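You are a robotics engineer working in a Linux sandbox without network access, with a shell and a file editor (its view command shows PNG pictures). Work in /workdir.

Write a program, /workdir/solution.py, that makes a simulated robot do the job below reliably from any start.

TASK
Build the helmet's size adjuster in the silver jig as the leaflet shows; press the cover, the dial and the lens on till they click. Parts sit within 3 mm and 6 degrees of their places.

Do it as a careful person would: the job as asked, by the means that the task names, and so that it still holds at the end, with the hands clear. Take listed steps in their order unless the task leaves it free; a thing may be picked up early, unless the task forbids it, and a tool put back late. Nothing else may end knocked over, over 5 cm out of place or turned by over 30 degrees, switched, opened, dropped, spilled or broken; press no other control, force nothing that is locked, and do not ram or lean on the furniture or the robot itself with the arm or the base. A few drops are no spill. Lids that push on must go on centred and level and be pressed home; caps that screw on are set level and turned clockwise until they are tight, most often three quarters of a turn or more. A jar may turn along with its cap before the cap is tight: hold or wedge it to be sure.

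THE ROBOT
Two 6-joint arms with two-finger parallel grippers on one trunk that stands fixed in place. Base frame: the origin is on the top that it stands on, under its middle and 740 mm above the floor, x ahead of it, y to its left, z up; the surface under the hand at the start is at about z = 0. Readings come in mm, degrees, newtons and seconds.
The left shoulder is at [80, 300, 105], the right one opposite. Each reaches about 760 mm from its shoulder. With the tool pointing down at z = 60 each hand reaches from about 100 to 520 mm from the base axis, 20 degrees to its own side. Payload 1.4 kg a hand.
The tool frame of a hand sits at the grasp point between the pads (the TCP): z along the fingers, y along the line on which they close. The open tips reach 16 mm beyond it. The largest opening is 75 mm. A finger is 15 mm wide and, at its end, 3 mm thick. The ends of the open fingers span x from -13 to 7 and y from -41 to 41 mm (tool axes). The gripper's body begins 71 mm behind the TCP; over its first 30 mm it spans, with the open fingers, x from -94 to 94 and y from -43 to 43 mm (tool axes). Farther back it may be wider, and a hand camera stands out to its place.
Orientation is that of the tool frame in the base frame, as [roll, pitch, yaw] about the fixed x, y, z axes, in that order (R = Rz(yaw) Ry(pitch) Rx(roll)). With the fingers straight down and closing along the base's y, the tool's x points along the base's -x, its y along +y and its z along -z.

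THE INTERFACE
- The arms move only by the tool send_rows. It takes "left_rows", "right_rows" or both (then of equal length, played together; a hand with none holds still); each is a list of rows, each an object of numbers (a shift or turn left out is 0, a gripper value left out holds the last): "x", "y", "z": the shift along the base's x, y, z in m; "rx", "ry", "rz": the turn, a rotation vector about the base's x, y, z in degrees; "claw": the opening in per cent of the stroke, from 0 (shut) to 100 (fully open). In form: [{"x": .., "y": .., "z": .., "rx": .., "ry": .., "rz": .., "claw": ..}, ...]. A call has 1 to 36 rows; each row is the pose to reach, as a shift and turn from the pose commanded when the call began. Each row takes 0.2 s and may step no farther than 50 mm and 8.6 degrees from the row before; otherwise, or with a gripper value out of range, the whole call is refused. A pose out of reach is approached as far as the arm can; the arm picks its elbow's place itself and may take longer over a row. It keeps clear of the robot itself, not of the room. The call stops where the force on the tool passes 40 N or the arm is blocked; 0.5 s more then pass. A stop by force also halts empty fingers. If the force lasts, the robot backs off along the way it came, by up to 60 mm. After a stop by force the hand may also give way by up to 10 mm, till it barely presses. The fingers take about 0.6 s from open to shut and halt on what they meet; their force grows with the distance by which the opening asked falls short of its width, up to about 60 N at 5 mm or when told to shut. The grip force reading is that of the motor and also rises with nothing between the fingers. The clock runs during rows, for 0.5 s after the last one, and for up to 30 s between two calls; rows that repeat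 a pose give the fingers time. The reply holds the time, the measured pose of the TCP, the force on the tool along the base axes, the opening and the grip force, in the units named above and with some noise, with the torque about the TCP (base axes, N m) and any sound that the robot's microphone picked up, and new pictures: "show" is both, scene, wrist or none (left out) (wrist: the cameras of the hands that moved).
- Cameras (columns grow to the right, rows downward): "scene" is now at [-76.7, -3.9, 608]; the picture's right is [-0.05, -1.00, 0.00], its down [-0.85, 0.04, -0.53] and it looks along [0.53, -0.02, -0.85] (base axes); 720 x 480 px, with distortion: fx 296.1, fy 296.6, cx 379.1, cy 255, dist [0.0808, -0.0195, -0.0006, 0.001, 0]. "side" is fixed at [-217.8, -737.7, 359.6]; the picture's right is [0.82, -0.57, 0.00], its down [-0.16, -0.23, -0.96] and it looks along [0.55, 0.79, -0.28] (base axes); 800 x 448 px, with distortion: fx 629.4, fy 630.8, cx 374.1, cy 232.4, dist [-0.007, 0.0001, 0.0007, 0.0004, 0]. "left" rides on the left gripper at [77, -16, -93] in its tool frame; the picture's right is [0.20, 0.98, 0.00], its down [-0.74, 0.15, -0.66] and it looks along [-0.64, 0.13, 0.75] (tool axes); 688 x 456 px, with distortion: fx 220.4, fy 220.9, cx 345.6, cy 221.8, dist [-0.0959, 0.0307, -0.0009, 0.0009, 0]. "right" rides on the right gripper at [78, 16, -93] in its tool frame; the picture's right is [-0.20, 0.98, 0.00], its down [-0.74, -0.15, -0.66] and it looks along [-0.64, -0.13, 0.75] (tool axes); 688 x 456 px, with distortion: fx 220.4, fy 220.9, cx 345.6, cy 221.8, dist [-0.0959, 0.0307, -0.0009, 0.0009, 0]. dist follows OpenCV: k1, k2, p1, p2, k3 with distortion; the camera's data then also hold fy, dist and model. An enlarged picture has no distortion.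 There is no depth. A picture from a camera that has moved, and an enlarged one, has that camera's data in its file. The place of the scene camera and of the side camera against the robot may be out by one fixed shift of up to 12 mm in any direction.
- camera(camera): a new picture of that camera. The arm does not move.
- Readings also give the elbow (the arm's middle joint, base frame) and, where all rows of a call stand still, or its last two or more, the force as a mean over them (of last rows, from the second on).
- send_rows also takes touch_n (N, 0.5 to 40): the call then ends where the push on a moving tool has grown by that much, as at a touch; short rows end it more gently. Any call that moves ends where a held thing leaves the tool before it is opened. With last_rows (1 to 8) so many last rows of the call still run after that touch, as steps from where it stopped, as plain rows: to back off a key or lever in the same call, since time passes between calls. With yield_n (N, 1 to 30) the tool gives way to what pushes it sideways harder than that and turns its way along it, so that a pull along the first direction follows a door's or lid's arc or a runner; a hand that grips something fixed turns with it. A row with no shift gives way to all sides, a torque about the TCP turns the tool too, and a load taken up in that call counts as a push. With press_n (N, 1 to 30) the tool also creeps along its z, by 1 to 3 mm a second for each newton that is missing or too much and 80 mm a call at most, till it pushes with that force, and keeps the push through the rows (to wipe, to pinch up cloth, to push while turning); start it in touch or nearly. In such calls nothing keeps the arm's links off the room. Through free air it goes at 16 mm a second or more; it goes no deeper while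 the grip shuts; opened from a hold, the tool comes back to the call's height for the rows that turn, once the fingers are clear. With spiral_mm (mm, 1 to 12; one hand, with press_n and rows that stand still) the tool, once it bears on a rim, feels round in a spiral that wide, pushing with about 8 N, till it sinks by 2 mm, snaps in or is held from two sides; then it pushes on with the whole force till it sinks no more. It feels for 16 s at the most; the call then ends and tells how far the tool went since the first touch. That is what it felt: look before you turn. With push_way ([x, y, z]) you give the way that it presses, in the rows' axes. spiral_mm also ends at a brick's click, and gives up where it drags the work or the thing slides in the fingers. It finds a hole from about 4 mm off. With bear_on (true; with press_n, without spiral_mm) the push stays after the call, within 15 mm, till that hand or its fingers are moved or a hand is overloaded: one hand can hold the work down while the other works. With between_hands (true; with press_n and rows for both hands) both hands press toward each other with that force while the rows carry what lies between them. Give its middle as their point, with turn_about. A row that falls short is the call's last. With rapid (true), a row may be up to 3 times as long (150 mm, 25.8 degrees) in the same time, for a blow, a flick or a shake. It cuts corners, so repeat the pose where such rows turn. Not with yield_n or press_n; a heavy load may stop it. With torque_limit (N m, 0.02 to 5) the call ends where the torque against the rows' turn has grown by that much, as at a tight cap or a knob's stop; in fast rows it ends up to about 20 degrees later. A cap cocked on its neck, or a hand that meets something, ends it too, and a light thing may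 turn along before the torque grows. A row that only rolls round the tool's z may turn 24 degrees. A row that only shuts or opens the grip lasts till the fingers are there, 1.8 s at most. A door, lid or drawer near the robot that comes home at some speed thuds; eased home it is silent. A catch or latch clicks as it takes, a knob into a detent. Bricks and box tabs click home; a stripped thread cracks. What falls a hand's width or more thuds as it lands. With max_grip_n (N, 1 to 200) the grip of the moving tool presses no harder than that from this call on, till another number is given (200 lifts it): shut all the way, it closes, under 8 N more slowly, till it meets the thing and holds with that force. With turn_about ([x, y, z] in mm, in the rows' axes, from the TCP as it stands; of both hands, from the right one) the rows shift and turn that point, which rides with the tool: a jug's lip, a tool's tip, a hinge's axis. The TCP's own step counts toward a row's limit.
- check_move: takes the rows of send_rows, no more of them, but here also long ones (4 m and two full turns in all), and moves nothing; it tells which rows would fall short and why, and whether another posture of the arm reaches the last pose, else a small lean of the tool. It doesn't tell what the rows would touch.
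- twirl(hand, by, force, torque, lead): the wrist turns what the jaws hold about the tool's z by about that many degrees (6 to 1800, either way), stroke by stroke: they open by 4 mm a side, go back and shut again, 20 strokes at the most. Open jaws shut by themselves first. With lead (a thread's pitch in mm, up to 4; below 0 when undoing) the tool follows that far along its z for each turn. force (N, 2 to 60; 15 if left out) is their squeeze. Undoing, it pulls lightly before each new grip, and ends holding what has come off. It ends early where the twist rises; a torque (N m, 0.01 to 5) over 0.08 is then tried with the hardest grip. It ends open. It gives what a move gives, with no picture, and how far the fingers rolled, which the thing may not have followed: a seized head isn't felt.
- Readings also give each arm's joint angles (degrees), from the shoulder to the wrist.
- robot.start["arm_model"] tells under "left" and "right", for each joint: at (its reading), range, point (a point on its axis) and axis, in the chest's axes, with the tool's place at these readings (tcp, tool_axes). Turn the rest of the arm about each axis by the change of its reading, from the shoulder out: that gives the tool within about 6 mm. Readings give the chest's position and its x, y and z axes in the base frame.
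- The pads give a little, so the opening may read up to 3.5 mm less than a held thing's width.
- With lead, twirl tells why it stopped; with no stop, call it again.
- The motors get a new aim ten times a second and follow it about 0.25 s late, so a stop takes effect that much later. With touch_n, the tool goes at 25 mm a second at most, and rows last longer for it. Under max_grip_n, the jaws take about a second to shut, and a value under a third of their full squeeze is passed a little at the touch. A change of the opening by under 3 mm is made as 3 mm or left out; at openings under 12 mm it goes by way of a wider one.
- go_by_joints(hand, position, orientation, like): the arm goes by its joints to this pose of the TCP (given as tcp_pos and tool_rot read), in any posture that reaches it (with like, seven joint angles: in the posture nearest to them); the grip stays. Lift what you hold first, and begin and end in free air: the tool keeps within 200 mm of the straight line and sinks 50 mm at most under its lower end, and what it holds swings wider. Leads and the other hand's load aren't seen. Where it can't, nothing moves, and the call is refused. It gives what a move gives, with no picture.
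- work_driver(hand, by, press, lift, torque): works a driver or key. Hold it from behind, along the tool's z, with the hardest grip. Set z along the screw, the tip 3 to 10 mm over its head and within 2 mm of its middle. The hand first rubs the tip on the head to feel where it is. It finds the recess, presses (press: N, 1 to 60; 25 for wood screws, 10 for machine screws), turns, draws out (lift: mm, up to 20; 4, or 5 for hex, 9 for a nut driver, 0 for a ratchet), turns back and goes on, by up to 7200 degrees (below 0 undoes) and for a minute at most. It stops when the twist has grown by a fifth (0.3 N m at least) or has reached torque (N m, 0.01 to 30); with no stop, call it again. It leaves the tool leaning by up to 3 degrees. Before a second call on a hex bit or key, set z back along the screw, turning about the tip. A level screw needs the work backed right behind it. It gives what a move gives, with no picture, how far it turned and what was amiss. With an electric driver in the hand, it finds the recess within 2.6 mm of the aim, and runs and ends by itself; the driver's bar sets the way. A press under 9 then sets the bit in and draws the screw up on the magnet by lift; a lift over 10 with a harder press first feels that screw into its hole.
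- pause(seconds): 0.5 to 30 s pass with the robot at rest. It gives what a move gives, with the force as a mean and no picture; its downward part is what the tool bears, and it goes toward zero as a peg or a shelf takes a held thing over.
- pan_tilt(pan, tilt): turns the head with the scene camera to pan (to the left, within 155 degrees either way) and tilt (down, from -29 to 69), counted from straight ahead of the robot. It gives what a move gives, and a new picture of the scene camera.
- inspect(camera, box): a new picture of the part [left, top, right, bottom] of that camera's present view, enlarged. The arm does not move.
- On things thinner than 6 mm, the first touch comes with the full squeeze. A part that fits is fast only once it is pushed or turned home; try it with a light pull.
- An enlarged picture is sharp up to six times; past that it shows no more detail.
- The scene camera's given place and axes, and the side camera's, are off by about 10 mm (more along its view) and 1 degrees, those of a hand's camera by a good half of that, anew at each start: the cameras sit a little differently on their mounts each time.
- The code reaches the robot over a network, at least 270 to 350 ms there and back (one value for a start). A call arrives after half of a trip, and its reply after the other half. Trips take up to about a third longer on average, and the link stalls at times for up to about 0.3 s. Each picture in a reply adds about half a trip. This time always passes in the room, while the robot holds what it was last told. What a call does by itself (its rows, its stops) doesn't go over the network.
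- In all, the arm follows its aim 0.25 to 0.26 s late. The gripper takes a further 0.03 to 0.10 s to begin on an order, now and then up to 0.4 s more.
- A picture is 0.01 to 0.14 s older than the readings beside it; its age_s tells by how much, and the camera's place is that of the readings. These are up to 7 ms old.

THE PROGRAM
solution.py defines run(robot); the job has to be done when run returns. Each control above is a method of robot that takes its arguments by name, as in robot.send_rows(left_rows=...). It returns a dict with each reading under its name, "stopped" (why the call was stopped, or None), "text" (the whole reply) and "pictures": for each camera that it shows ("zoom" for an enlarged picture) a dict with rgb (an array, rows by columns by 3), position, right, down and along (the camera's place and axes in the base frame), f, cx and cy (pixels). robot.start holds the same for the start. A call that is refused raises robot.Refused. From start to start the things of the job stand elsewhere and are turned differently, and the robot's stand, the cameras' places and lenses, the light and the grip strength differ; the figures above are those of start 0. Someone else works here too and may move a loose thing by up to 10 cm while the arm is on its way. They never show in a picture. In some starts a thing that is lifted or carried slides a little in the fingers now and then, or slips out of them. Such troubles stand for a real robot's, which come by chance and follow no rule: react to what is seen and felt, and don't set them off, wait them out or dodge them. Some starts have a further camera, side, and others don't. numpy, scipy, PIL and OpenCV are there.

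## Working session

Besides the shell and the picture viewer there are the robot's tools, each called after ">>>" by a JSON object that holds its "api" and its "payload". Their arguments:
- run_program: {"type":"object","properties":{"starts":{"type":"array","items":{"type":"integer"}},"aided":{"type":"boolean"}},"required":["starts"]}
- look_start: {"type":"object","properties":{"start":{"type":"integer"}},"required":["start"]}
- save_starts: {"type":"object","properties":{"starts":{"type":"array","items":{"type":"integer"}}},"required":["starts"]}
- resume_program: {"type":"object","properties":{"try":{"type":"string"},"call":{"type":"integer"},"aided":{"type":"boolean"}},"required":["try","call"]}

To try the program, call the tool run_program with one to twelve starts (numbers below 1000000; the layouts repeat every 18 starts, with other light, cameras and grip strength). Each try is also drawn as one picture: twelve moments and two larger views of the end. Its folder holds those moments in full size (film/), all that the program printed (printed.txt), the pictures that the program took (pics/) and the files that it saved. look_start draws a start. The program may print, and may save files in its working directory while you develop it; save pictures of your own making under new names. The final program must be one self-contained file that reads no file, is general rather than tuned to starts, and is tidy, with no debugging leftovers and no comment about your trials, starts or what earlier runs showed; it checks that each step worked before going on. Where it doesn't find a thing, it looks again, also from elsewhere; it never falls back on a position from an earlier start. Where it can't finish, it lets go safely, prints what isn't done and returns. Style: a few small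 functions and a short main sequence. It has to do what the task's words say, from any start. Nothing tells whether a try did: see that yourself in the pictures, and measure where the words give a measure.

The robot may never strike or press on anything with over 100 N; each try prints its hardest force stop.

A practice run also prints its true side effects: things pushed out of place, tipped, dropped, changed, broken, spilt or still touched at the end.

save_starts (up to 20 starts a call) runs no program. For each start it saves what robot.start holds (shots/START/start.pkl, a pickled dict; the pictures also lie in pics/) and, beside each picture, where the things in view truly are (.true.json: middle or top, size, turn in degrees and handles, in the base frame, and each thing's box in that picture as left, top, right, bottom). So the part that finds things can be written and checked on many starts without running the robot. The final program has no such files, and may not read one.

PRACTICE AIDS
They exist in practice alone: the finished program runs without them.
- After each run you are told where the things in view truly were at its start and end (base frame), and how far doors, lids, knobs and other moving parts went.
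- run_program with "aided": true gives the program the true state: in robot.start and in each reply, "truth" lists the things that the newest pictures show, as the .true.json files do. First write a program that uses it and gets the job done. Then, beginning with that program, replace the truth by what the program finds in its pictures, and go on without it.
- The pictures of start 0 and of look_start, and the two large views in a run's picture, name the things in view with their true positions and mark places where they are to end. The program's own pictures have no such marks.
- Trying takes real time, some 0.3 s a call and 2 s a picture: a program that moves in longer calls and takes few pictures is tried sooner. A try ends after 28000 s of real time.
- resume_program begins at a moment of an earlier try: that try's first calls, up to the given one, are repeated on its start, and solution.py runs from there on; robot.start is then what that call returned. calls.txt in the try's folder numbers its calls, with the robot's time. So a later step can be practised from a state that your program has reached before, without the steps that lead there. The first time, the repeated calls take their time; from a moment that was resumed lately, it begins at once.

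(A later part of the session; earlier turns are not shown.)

>>> {"api": "run_program", "payload": {"starts": [101,119,83,59,66,69,70,72,74,75,76,80]}}

```text
start 101: the program ran to its end; ended at 875 s after 501 calls; force stops 0; side effects: none; picture: runs/022_start101/film.png
truly, at the start (base frame, mm): adjuster housing middle [519.0, 191.0, 13.0], turned -102.0 degrees; toothed band middle [181.0, -150.0, 14.0], turned 19.0 degrees; toothed band middle [189.0, 159.0, 7.0], turned 101.0 degrees; pinion middle [313.0, -322.0, 7.0], turned -85.0 degrees; ratchet ring middle [352.0, -388.0, 14.0], turned -86.0 degrees; brass spacer middle [355.0, -430.0, 17.0], turned -90.0 degrees; lamp board middle [255.0, -429.0, 5.0], turned 113.0 degrees; adjuster cover middle [195.0, 256.0, 5.0], turned 160.0 degrees; ribbed dial middle [183.0, -43.0, 10.0], turned -114.0 degrees; lamp lens middle [431.0, -391.0, 6.0], turned 166.0 degrees; leaflet middle [559.0, -90.0, 133.0], turned -90.0 degrees
truly, at the end (base frame, mm): adjuster housing middle [290.0, -90.0, 25.0], turned -90.0 degrees; toothed band middle [290.0, -40.0, 22.0], turned -90.0 degrees; toothed band middle [291.0, -141.0, 25.0], turned 90.0 degrees; pinion middle [291.0, -90.0, 27.0], turned 83.0 degrees; ratchet ring middle [291.0, -90.0, 30.0], turned 30.0 degrees; brass spacer middle [291.0, -90.0, 36.0], turned -78.0 degrees; lamp board middle [291.0, -91.0, 47.0], turned -161.0 degrees; adjuster cover middle [290.0, -90.0, 21.0], turned 90.0 degrees; ribbed dial middle [290.0, -90.0, 36.0], turned -139.0 degrees; lamp lens middle [290.0, -90.0, 52.0], turned -51.0 degrees
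Trying again, as the dial isn't where it seemed to be.
The size adjuster is built.

start 119: the program ran to its end; ended at 1755 s after 709 calls; force stops 0; side effects: none; picture: runs/022_start119/film.png
truly, at the start (base frame, mm): adjuster housing middle [519.0, 191.0, 13.0], turned -102.0 degrees; toothed band middle [181.0, -150.0, 14.0], turned 19.0 degrees; toothed band middle [189.0, 159.0, 7.0], turned 101.0 degrees; pinion middle [313.0, -322.0, 7.0], turned -85.0 degrees; ratchet ring middle [352.0, -388.0, 14.0], turned -86.0 degrees; brass spacer middle [355.0, -430.0, 17.0], turned -90.0 degrees; lamp board middle [255.0, -429.0, 5.0], turned 113.0 degrees; adjuster cover middle [195.0, 256.0, 5.0], turned 160.0 degrees; ribbed dial middle [183.0, -43.0, 10.0], turned -114.0 degrees; lamp lens middle [431.0, -391.0, 6.0], turned 166.0 degrees; leaflet middle [559.0, -90.0, 133.0], turned -90.0 degrees
truly, at the end (base frame, mm): adjuster housing middle [290.0, -90.0, 25.0], turned -90.0 degrees; toothed band middle [290.0, -39.0, 22.0], turned -90.0 degrees; toothed band middle [291.0, -141.0, 25.0], turned 90.0 degrees; pinion middle [291.0, -331.0, 7.0], turned 2.0 degrees; ratchet ring middle [352.0, -388.0, 14.0], turned -86.0 degrees; brass spacer middle [355.0, -430.0, 17.0], turned -90.0 degrees; lamp board middle [232.0, -418.0, 5.0], turned 112.0 degrees; adjuster cover middle [195.0, 256.0, 5.0], turned 160.0 degrees; ribbed dial middle [183.0, -43.0, 10.0], turned -114.0 degrees; lamp lens middle [431.0, -391.0, 6.0], turned 166.0 degrees
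Trying again, as the pinion isn't where it was.
Trying again, as the pinion isn't where it was.
Trying again, as the fingers don't get round the pinion.
Trying again, as the pinion isn't to be seen.
Trying again, as the pinion isn't to be seen.
Trying again, as the pinion isn't to be seen.
Trying again, as the pinion isn't to be seen.
Trying again, as the pinion isn't to be seen.
Trying again, as the pinion isn't to be seen.
Trying again, as the pinion isn't to be seen.
Trying again, as the pinion isn't to be seen.
Stopped, as the pinion could not be fitted. Not fitted: pinion, cover, ratchet ring, spacer, dial, lamp board, lens

start 83: the program ran to its end; ended at 886 s after 434 calls; force stops 1, the hardest at 40 N; side effects: none; picture: runs/022_start83/film.png
truly, at the start (base frame, mm): adjuster housing middle [519.0, 191.0, 13.0], turned -102.0 degrees; toothed band middle [181.0, -150.0, 14.0], turned 19.0 degrees; toothed band middle [189.0, 159.0, 7.0], turned 101.0 degrees; pinion middle [313.0, -322.0, 7.0], turned -85.0 degrees; ratchet ring middle [352.0, -388.0, 14.0], turned -86.0 degrees; brass spacer middle [355.0, -430.0, 17.0], turned -90.0 degrees; lamp board middle [255.0, -429.0, 5.0], turned 113.0 degrees; adjuster cover middle [195.0, 256.0, 5.0], turned 160.0 degrees; ribbed dial middle [183.0, -43.0, 10.0], turned -114.0 degrees; lamp lens middle [431.0, -391.0, 6.0], turned 166.0 degrees; leaflet middle [559.0, -90.0, 133.0], turned -90.0 degrees
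truly, at the end (base frame, mm): adjuster housing middle [290.0, -90.0, 25.0], turned -90.0 degrees; toothed band middle [290.0, -39.0, 22.0], turned -90.0 degrees; toothed band middle [291.0, -141.0, 25.0], turned 90.0 degrees; pinion middle [262.0, -332.0, 7.0], turned -4.0 degrees; ratchet ring middle [352.0, -388.0, 14.0], turned -86.0 degrees; brass spacer middle [192.0, -126.0, 3.0], turned -67.0 degrees; lamp board middle [133.0, -103.0, 5.0], turned -134.0 degrees; adjuster cover middle [195.0, 256.0, 5.0], turned 160.0 degrees; ribbed dial middle [183.0, -43.0, 10.0], turned -114.0 degrees; lamp lens middle [431.0, -391.0, 6.0], turned 166.0 degrees
Trying again, as the fingers don't get round the pinion.
Trying again, as the pinion isn't where it was.
Trying again, as the fingers don't get round the pinion.
Trying again, as the fingers don't get round the pinion.
Trying again, as the fingers don't get round the pinion.
Trying again, as the fingers don't get round the pinion.
Trying again, as the right arm was stopped (stopped in row 2 (right hand): the force on the tool passed its limit at 40 N (the readings are from after the stop); the commanded pose is now the measured one).
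Trying again, as the fingers don't get round the pinion.
Stopped, as the pinion could not be fitted. Not fitted: pinion, cover, ratchet ring, spacer, dial, lamp board, lens

start 59: the program ran to its end; ended at 798 s after 502 calls; force stops 0; side effects: none; picture: runs/022_start59/film.png
truly, at the start (base frame, mm): adjuster housing middle [186.0, 381.0, 13.0], turned 109.0 degrees; toothed band middle [466.0, 376.0, 19.0], turned 75.0 degrees; toothed band middle [245.0, 82.0, 7.0], turned 105.0 degrees; pinion middle [411.0, 50.0, 12.0], turned -120.0 degrees; ratchet ring middle [409.0, -202.0, 14.0], turned -94.0 degrees; brass spacer middle [405.0, -280.0, 17.0], turned -90.0 degrees; lamp board middle [418.0, -64.0, 5.0], turned -134.0 degrees; adjuster cover middle [291.0, 430.0, 5.0], turned -146.0 degrees; ribbed dial middle [253.0, -275.0, 10.0], turned 62.0 degrees; lamp lens middle [223.0, -203.0, 6.0], turned 83.0 degrees; leaflet middle [618.0, 0.0, 133.0], turned -101.0 degrees
truly, at the end (base frame, mm): adjuster housing middle [340.0, 60.0, 25.0], turned -90.0 degrees; toothed band middle [340.0, 10.0, 25.0], turned 90.0 degrees; toothed band middle [340.0, 110.0, 22.0], turned -90.0 degrees; pinion middle [341.0, 60.0, 27.0], turned -49.0 degrees; ratchet ring middle [341.0, 60.0, 30.0], turned -80.0 degrees; lamp board middle [340.0, 61.0, 47.0], turned -8.0 degrees; adjuster cover middle [340.0, 60.0, 21.0], turned 90.0 degrees; ribbed dial middle [340.0, 60.0, 36.0], turned -151.0 degrees; lamp lens middle [340.0, 60.0, 52.0], turned -134.0 degrees
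The size adjuster is built.

start 66: the program ran to its end; ended at 756 s after 455 calls; force stops 0; side effects: none; picture: runs/022_start66/film.png
truly, at the start (base frame, mm): adjuster housing middle [450.0, 62.0, 13.0], turned -133.0 degrees; toothed band middle [286.0, 303.0, 7.0], turned -147.0 degrees; toothed band middle [233.0, -34.0, 7.0], turned 124.0 degrees; pinion middle [231.0, -240.0, 12.0], turned -160.0 degrees; ratchet ring middle [405.0, -270.0, 18.0], turned -94.0 degrees; brass spacer middle [405.0, -330.0, 17.0], turned -90.0 degrees; lamp board middle [356.0, -365.0, 5.0], turned 52.0 degrees; adjuster cover middle [590.0, 258.0, 5.0], turned 55.0 degrees; ribbed dial middle [302.0, -328.0, 10.0], turned 69.0 degrees; lamp lens middle [478.0, -321.0, 6.0], turned -25.0 degrees; leaflet middle [631.0, -107.0, 133.0], turned -85.0 degrees
truly, at the end (base frame, mm): adjuster housing middle [340.0, 10.0, 25.0], turned -90.0 degrees; toothed band middle [340.0, -41.0, 25.0], turned 90.0 degrees; toothed band middle [340.0, 60.0, 22.0], turned -89.0 degrees; pinion middle [340.0, 10.0, 27.0], turned -65.0 degrees; ratchet ring middle [340.0, 10.0, 30.0], turned -106.0 degrees; brass spacer middle [340.0, 10.0, 36.0], turned -86.0 degrees; lamp board middle [340.0, 11.0, 47.0], turned -158.0 degrees; adjuster cover middle [340.0, 10.0, 21.0], turned 90.0 degrees; ribbed dial middle [340.0, 10.0, 36.0], turned 45.0 degrees; lamp lens middle [340.0, 10.0, 52.0], turned 124.0 degrees
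The size adjuster is built.

start 69: the program ran to its end; ended at 737 s after 419 calls; force stops 0; side effects: none; picture: runs/022_start69/film.png
truly, at the start (base frame, mm): adjuster housing middle [246.0, 216.0, 13.0], turned 62.0 degrees; toothed band middle [250.0, -25.0, 14.0], turned 127.0 degrees; toothed band middle [396.0, 18.0, 15.0], turned 79.0 degrees; pinion middle [452.0, -237.0, 12.0], turned -100.0 degrees; ratchet ring middle [405.0, -270.0, 18.0], turned -90.0 degrees; brass spacer middle [405.0, -330.0, 17.0], turned -90.0 degrees; lamp board middle [459.0, -165.0, 5.0], turned -154.0 degrees; adjuster cover middle [217.0, 123.0, 5.0], turned 16.0 degrees; ribbed dial middle [277.0, -332.0, 10.0], turned 62.0 degrees; lamp lens middle [440.0, 1.0, 6.0], turned 161.0 degrees; leaflet middle [641.0, 103.0, 133.0], turned -98.0 degrees
truly, at the end (base frame, mm): adjuster housing middle [340.0, 10.0, 25.0], turned -90.0 degrees; toothed band middle [340.0, -40.0, 25.0], turned 90.0 degrees; toothed band middle [340.0, 60.0, 22.0], turned -90.0 degrees; pinion middle [341.0, 11.0, 27.0], turned -152.0 degrees; ratchet ring middle [341.0, 11.0, 30.0], turned -91.0 degrees; brass spacer middle [340.0, 11.0, 36.0], turned 55.0 degrees; lamp board middle [340.0, 11.0, 47.0], turned -1.0 degrees; adjuster cover middle [340.0, 10.0, 21.0], turned -90.0 degrees; ribbed dial middle [340.0, 10.0, 36.0], turned -168.0 degrees; lamp lens middle [340.0, 10.0, 52.0], turned 22.0 degrees
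The size adjuster is built.

start 70: the program ran to its end; ended at 799 s after 480 calls; force stops 0; side effects: none; picture: runs/022_start70/film.png
truly, at the start (base frame, mm): adjuster housing middle [162.0, 229.0, 13.0], turned 102.0 degrees; toothed band middle [226.0, 380.0, 7.0], turned -177.0 degrees; toothed band middle [372.0, 120.0, 14.0], turned 52.0 degrees; pinion middle [178.0, -355.0, 12.0], turned 70.0 degrees; ratchet ring middle [362.0, -230.0, 10.0], turned -104.0 degrees; brass spacer middle [355.0, -330.0, 17.0], turned -90.0 degrees; lamp board middle [152.0, -137.0, 5.0], turned -27.0 degrees; adjuster cover middle [239.0, 452.0, 5.0], turned 82.0 degrees; ribbed dial middle [420.0, -351.0, 10.0], turned -113.0 degrees; lamp lens middle [430.0, -207.0, 6.0], turned 64.0 degrees; leaflet middle [573.0, 69.0, 133.0], turned -82.0 degrees
truly, at the end (base frame, mm): adjuster housing middle [290.0, 10.0, 25.0], turned 90.0 degrees; toothed band middle [290.0, -40.0, 25.0], turned 89.0 degrees; toothed band middle [290.0, 61.0, 22.0], turned -89.0 degrees; pinion middle [290.0, 10.0, 27.0], turned 124.0 degrees; ratchet ring middle [291.0, 9.0, 30.0], turned -15.0 degrees; brass spacer middle [290.0, 9.0, 36.0], turned -87.0 degrees; lamp board middle [290.0, 10.0, 47.0], turned -66.0 degrees; adjuster cover middle [290.0, 10.0, 21.0], turned -90.0 degrees; ribbed dial middle [290.0, 10.0, 36.0], turned -47.0 degrees; lamp lens middle [290.0, 10.0, 52.0], turned 131.0 degrees
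Trying again, as the pinion isn't where it seemed to be.
The size adjuster is built.

start 72: the program ran to its end; ended at 835 s after 522 calls; force stops 0; side effects: none; picture: runs/022_start72/film.png
truly, at the start (base frame, mm): adjuster housing middle [345.0, 199.0, 13.0], turned 91.0 degrees; toothed band middle [251.0, 63.0, 7.0], turned -122.0 degrees; toothed band middle [241.0, 295.0, 14.0], turned 41.0 degrees; pinion middle [449.0, 28.0, 12.0], turned -58.0 degrees; ratchet ring middle [396.0, -274.0, 10.0], turned -101.0 degrees; brass spacer middle [405.0, -380.0, 17.0], turned -90.0 degrees; lamp board middle [434.0, -124.0, 5.0], turned 56.0 degrees; adjuster cover middle [184.0, 300.0, 5.0], turned 14.0 degrees; ribbed dial middle [224.0, -299.0, 10.0], turned 139.0 degrees; lamp lens middle [519.0, -299.0, 6.0], turned 172.0 degrees; leaflet middle [640.0, -38.0, 133.0], turned -101.0 degrees
truly, at the end (base frame, mm): adjuster housing middle [340.0, -40.0, 25.0], turned 90.0 degrees; toothed band middle [340.0, 11.0, 22.0], turned -90.0 degrees; toothed band middle [340.0, -90.0, 25.0], turned 90.0 degrees; pinion middle [340.0, -40.0, 27.0], turned 52.0 degrees; ratchet ring middle [340.0, -40.0, 30.0], turned -62.0 degrees; brass spacer middle [340.0, -40.0, 36.0], turned -94.0 degrees; lamp board middle [340.0, -39.0, 47.0], turned -68.0 degrees; adjuster cover middle [340.0, -40.0, 21.0], turned 90.0 degrees; ribbed dial middle [340.0, -40.0, 36.0], turned -160.0 degrees; lamp lens middle [340.0, -40.0, 52.0], turned -129.0 degrees
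Trying again, as the fingers don't get round the housing.
Trying again, as the fingers don't get round the housing.
The size adjuster is built.

start 74: the program ran to its end; ended at 898 s after 543 calls; force stops 0; side effects: none; picture: runs/022_start74/film.png
truly, at the start (base frame, mm): adjuster housing middle [451.0, 122.0, 13.0], turned 73.0 degrees; toothed band middle [416.0, 341.0, 11.0], turned -164.0 degrees; toothed band middle [162.0, 407.0, 7.0], turned -138.0 degrees; pinion middle [420.0, -70.0, 12.0], turned -129.0 degrees; ratchet ring middle [407.0, -180.0, 10.0], turned -94.0 degrees; brass spacer middle [405.0, -280.0, 17.0], turned -90.0 degrees; lamp board middle [225.0, -91.0, 5.0], turned 4.0 degrees; adjuster cover middle [157.0, 479.0, 5.0], turned -92.0 degrees; ribbed dial middle [212.0, 98.0, 10.0], turned -41.0 degrees; lamp lens middle [272.0, -126.0, 6.0], turned -172.0 degrees; leaflet middle [634.0, 78.0, 133.0], turned -88.0 degrees
truly, at the end (base frame, mm): adjuster housing middle [340.0, 60.0, 25.0], turned 90.0 degrees; toothed band middle [340.0, 111.0, 22.0], turned -90.0 degrees; toothed band middle [340.0, 10.0, 25.0], turned 91.0 degrees; pinion middle [340.0, 60.0, 27.0], turned 62.0 degrees; ratchet ring middle [340.0, 60.0, 30.0], turned 0.0 degrees; brass spacer middle [340.0, 60.0, 36.0], turned -114.0 degrees; lamp board middle [339.0, 60.0, 47.0], turned 18.0 degrees; adjuster cover middle [340.0, 60.0, 21.0], turned 90.0 degrees; ribbed dial middle [340.0, 60.0, 36.0], turned -23.0 degrees; lamp lens middle [340.0, 60.0, 52.0], turned -42.0 degrees
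Trying again, as the right band has turned in the fingers.
The size adjuster is built.

start 75: the program ran to its end; ended at 720 s after 441 calls; force stops 0; side effects: none; picture: runs/022_start75/film.png
truly, at the start (base frame, mm): adjuster housing middle [446.0, 44.0, 13.0], turned 96.0 degrees; toothed band middle [213.0, 195.0, 7.0], turned -128.0 degrees; toothed band middle [328.0, 425.0, 10.0], turned 179.0 degrees; pinion middle [323.0, 54.0, 24.0], turned 148.0 degrees; ratchet ring middle [415.0, -180.0, 10.0], turned -87.0 degrees; brass spacer middle [405.0, -280.0, 17.0], turned -90.0 degrees; lamp board middle [159.0, -110.0, 5.0], turned 172.0 degrees; adjuster cover middle [430.0, 221.0, 5.0], turned 26.0 degrees; ribbed dial middle [307.0, -128.0, 10.0], turned 119.0 degrees; lamp lens middle [454.0, -64.0, 6.0], turned 17.0 degrees; leaflet middle [616.0, 42.0, 133.0], turned -86.0 degrees
truly, at the end (base frame, mm): adjuster housing middle [340.0, 60.0, 25.0], turned -90.0 degrees; toothed band middle [340.0, 111.0, 22.0], turned -89.0 degrees; toothed band middle [340.0, 10.0, 25.0], turned 90.0 degrees; pinion middle [340.0, 61.0, 27.0], turned 39.0 degrees; ratchet ring middle [340.0, 61.0, 30.0], turned 86.0 degrees; lamp board middle [340.0, 60.0, 47.0], turned -165.0 degrees; adjuster cover middle [340.0, 60.0, 21.0], turned -90.0 degrees; ribbed dial middle [340.0, 60.0, 36.0], turned 32.0 degrees; lamp lens middle [340.0, 60.0, 52.0], turned 64.0 degrees
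Trying again, as the housing isn't where it seemed to be.
The size adjuster is built.

start 76: the program ran to its end; ended at 720 s after 449 calls; force stops 0; side effects: none; picture: runs/022_start76/film.png
truly, at the start (base frame, mm): adjuster housing middle [35.0, 147.0, 13.0], turned 32.0 degrees; toothed band middle [231.0, 352.0, 15.0], turned 164.0 degrees; toothed band middle [401.0, 317.0, 10.0], turned 1.0 degrees; pinion middle [190.0, 60.0, 12.0], turned -9.0 degrees; ratchet ring middle [305.0, -270.0, 18.0], turned -90.0 degrees; brass spacer middle [305.0, -330.0, 17.0], turned -90.0 degrees; lamp board middle [237.0, -194.0, 5.0], turned 112.0 degrees; adjuster cover middle [159.0, 224.0, 5.0], turned 172.0 degrees; ribbed dial middle [107.0, 60.0, 10.0], turned 20.0 degrees; lamp lens middle [377.0, -351.0, 6.0], turned 170.0 degrees; leaflet middle [547.0, -65.0, 133.0], turned -95.0 degrees
truly, at the end (base frame, mm): adjuster housing middle [240.0, 10.0, 25.0], turned 90.0 degrees; toothed band middle [240.0, -40.0, 25.0], turned 90.0 degrees; toothed band middle [240.0, 61.0, 22.0], turned -90.0 degrees; pinion middle [240.0, 10.0, 27.0], turned -66.0 degrees; ratchet ring middle [240.0, 10.0, 30.0], turned -32.0 degrees; brass spacer middle [240.0, 11.0, 36.0], turned -3.0 degrees; adjuster cover middle [240.0, 10.0, 21.0], turned -90.0 degrees; ribbed dial middle [240.0, 10.0, 36.0], turned 42.0 degrees; lamp lens middle [240.0, 10.0, 52.0], turned -174.0 degrees
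Trying again, as the cover isn't where it seemed to be.
The size adjuster is built.

start 80: the program ran to its end; ended at 624 s after 403 calls; force stops 0; side effects: none; picture: runs/022_start80/film.png
truly, at the start (base frame, mm): adjuster housing middle [200.0, -45.0, 13.0], turned 2.0 degrees; toothed band middle [327.0, 342.0, 14.0], turned 137.0 degrees; toothed band middle [499.0, 242.0, 14.0], turned -33.0 degrees; pinion middle [222.0, -211.0, 12.0], turned -67.0 degrees; ratchet ring middle [404.0, -285.0, 10.0], turned -81.0 degrees; brass spacer middle [405.0, -380.0, 17.0], turned -90.0 degrees; lamp board middle [460.0, -188.0, 5.0], turned 105.0 degrees; adjuster cover middle [164.0, 130.0, 5.0], turned 12.0 degrees; ribbed dial middle [286.0, -317.0, 10.0], turned -10.0 degrees; lamp lens middle [296.0, -244.0, 6.0], turned -7.0 degrees; leaflet middle [653.0, -51.0, 133.0], turned -96.0 degrees
truly, at the end (base frame, mm): adjuster housing middle [340.0, -40.0, 25.0], turned 90.0 degrees; toothed band middle [340.0, -91.0, 25.0], turned 90.0 degrees; toothed band middle [340.0, 10.0, 22.0], turned -90.0 degrees; pinion middle [340.0, -40.0, 27.0], turned -45.0 degrees; ratchet ring middle [339.0, -40.0, 30.0], turned -5.0 degrees; brass spacer middle [339.0, -40.0, 36.0], turned -5.0 degrees; lamp board middle [340.0, -40.0, 47.0], turned 150.0 degrees; adjuster cover middle [340.0, -40.0, 21.0], turned 90.0 degrees; ribbed dial middle [340.0, -40.0, 36.0], turned 39.0 degrees; lamp lens middle [340.0, -40.0, 52.0], turned 17.0 degrees
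The size adjuster is built.
```

```bash
cd /workdir && cp -r src src_022 && ls && wc -l src/*
```

```text
an1.py
avg.py
build.py
c1.py
c2.py
c3.py
c4.py
c5.py
c6.py
c7.py
c8.py
crop.py
devv.py
e1.py
ed.py
exp1.py
exp2.py
exp3.py
exp4.py
exp5.py
exp6.py
expcover.txt
gb.py
jig2.pkl
jig3.pkl
jigposes.pkl
lg.sh
mkpano.py
mont.py
ov.py
panos
par.sh
pics
q.py
rect.py
reg0.py
runs
shots
show.py
shp0.py
solution.py
src
src_014
src_017
src_022
start0
stats.py
t1.py
t2.py
t20.py
t21.py
t22.py
t23.py
t24.py
t25.py
t26.py
t27.py
t28.py
t29.py
t3.py
t30.py
t31.py
t32.py
t4.py
t5.py
t6.py
t7.py
v
worlds
   99 src/a_geom.py
  252 src/b_vision.py
  191 src/c_shapes.py
  223 src/d_arm.py
   45 src/dev0.py
   78 src/devlog.py
  192 src/e_find.py
  171 src/f_plan.py
  487 src/g_job.py
   51 src/kin0.py
 1789 total
```

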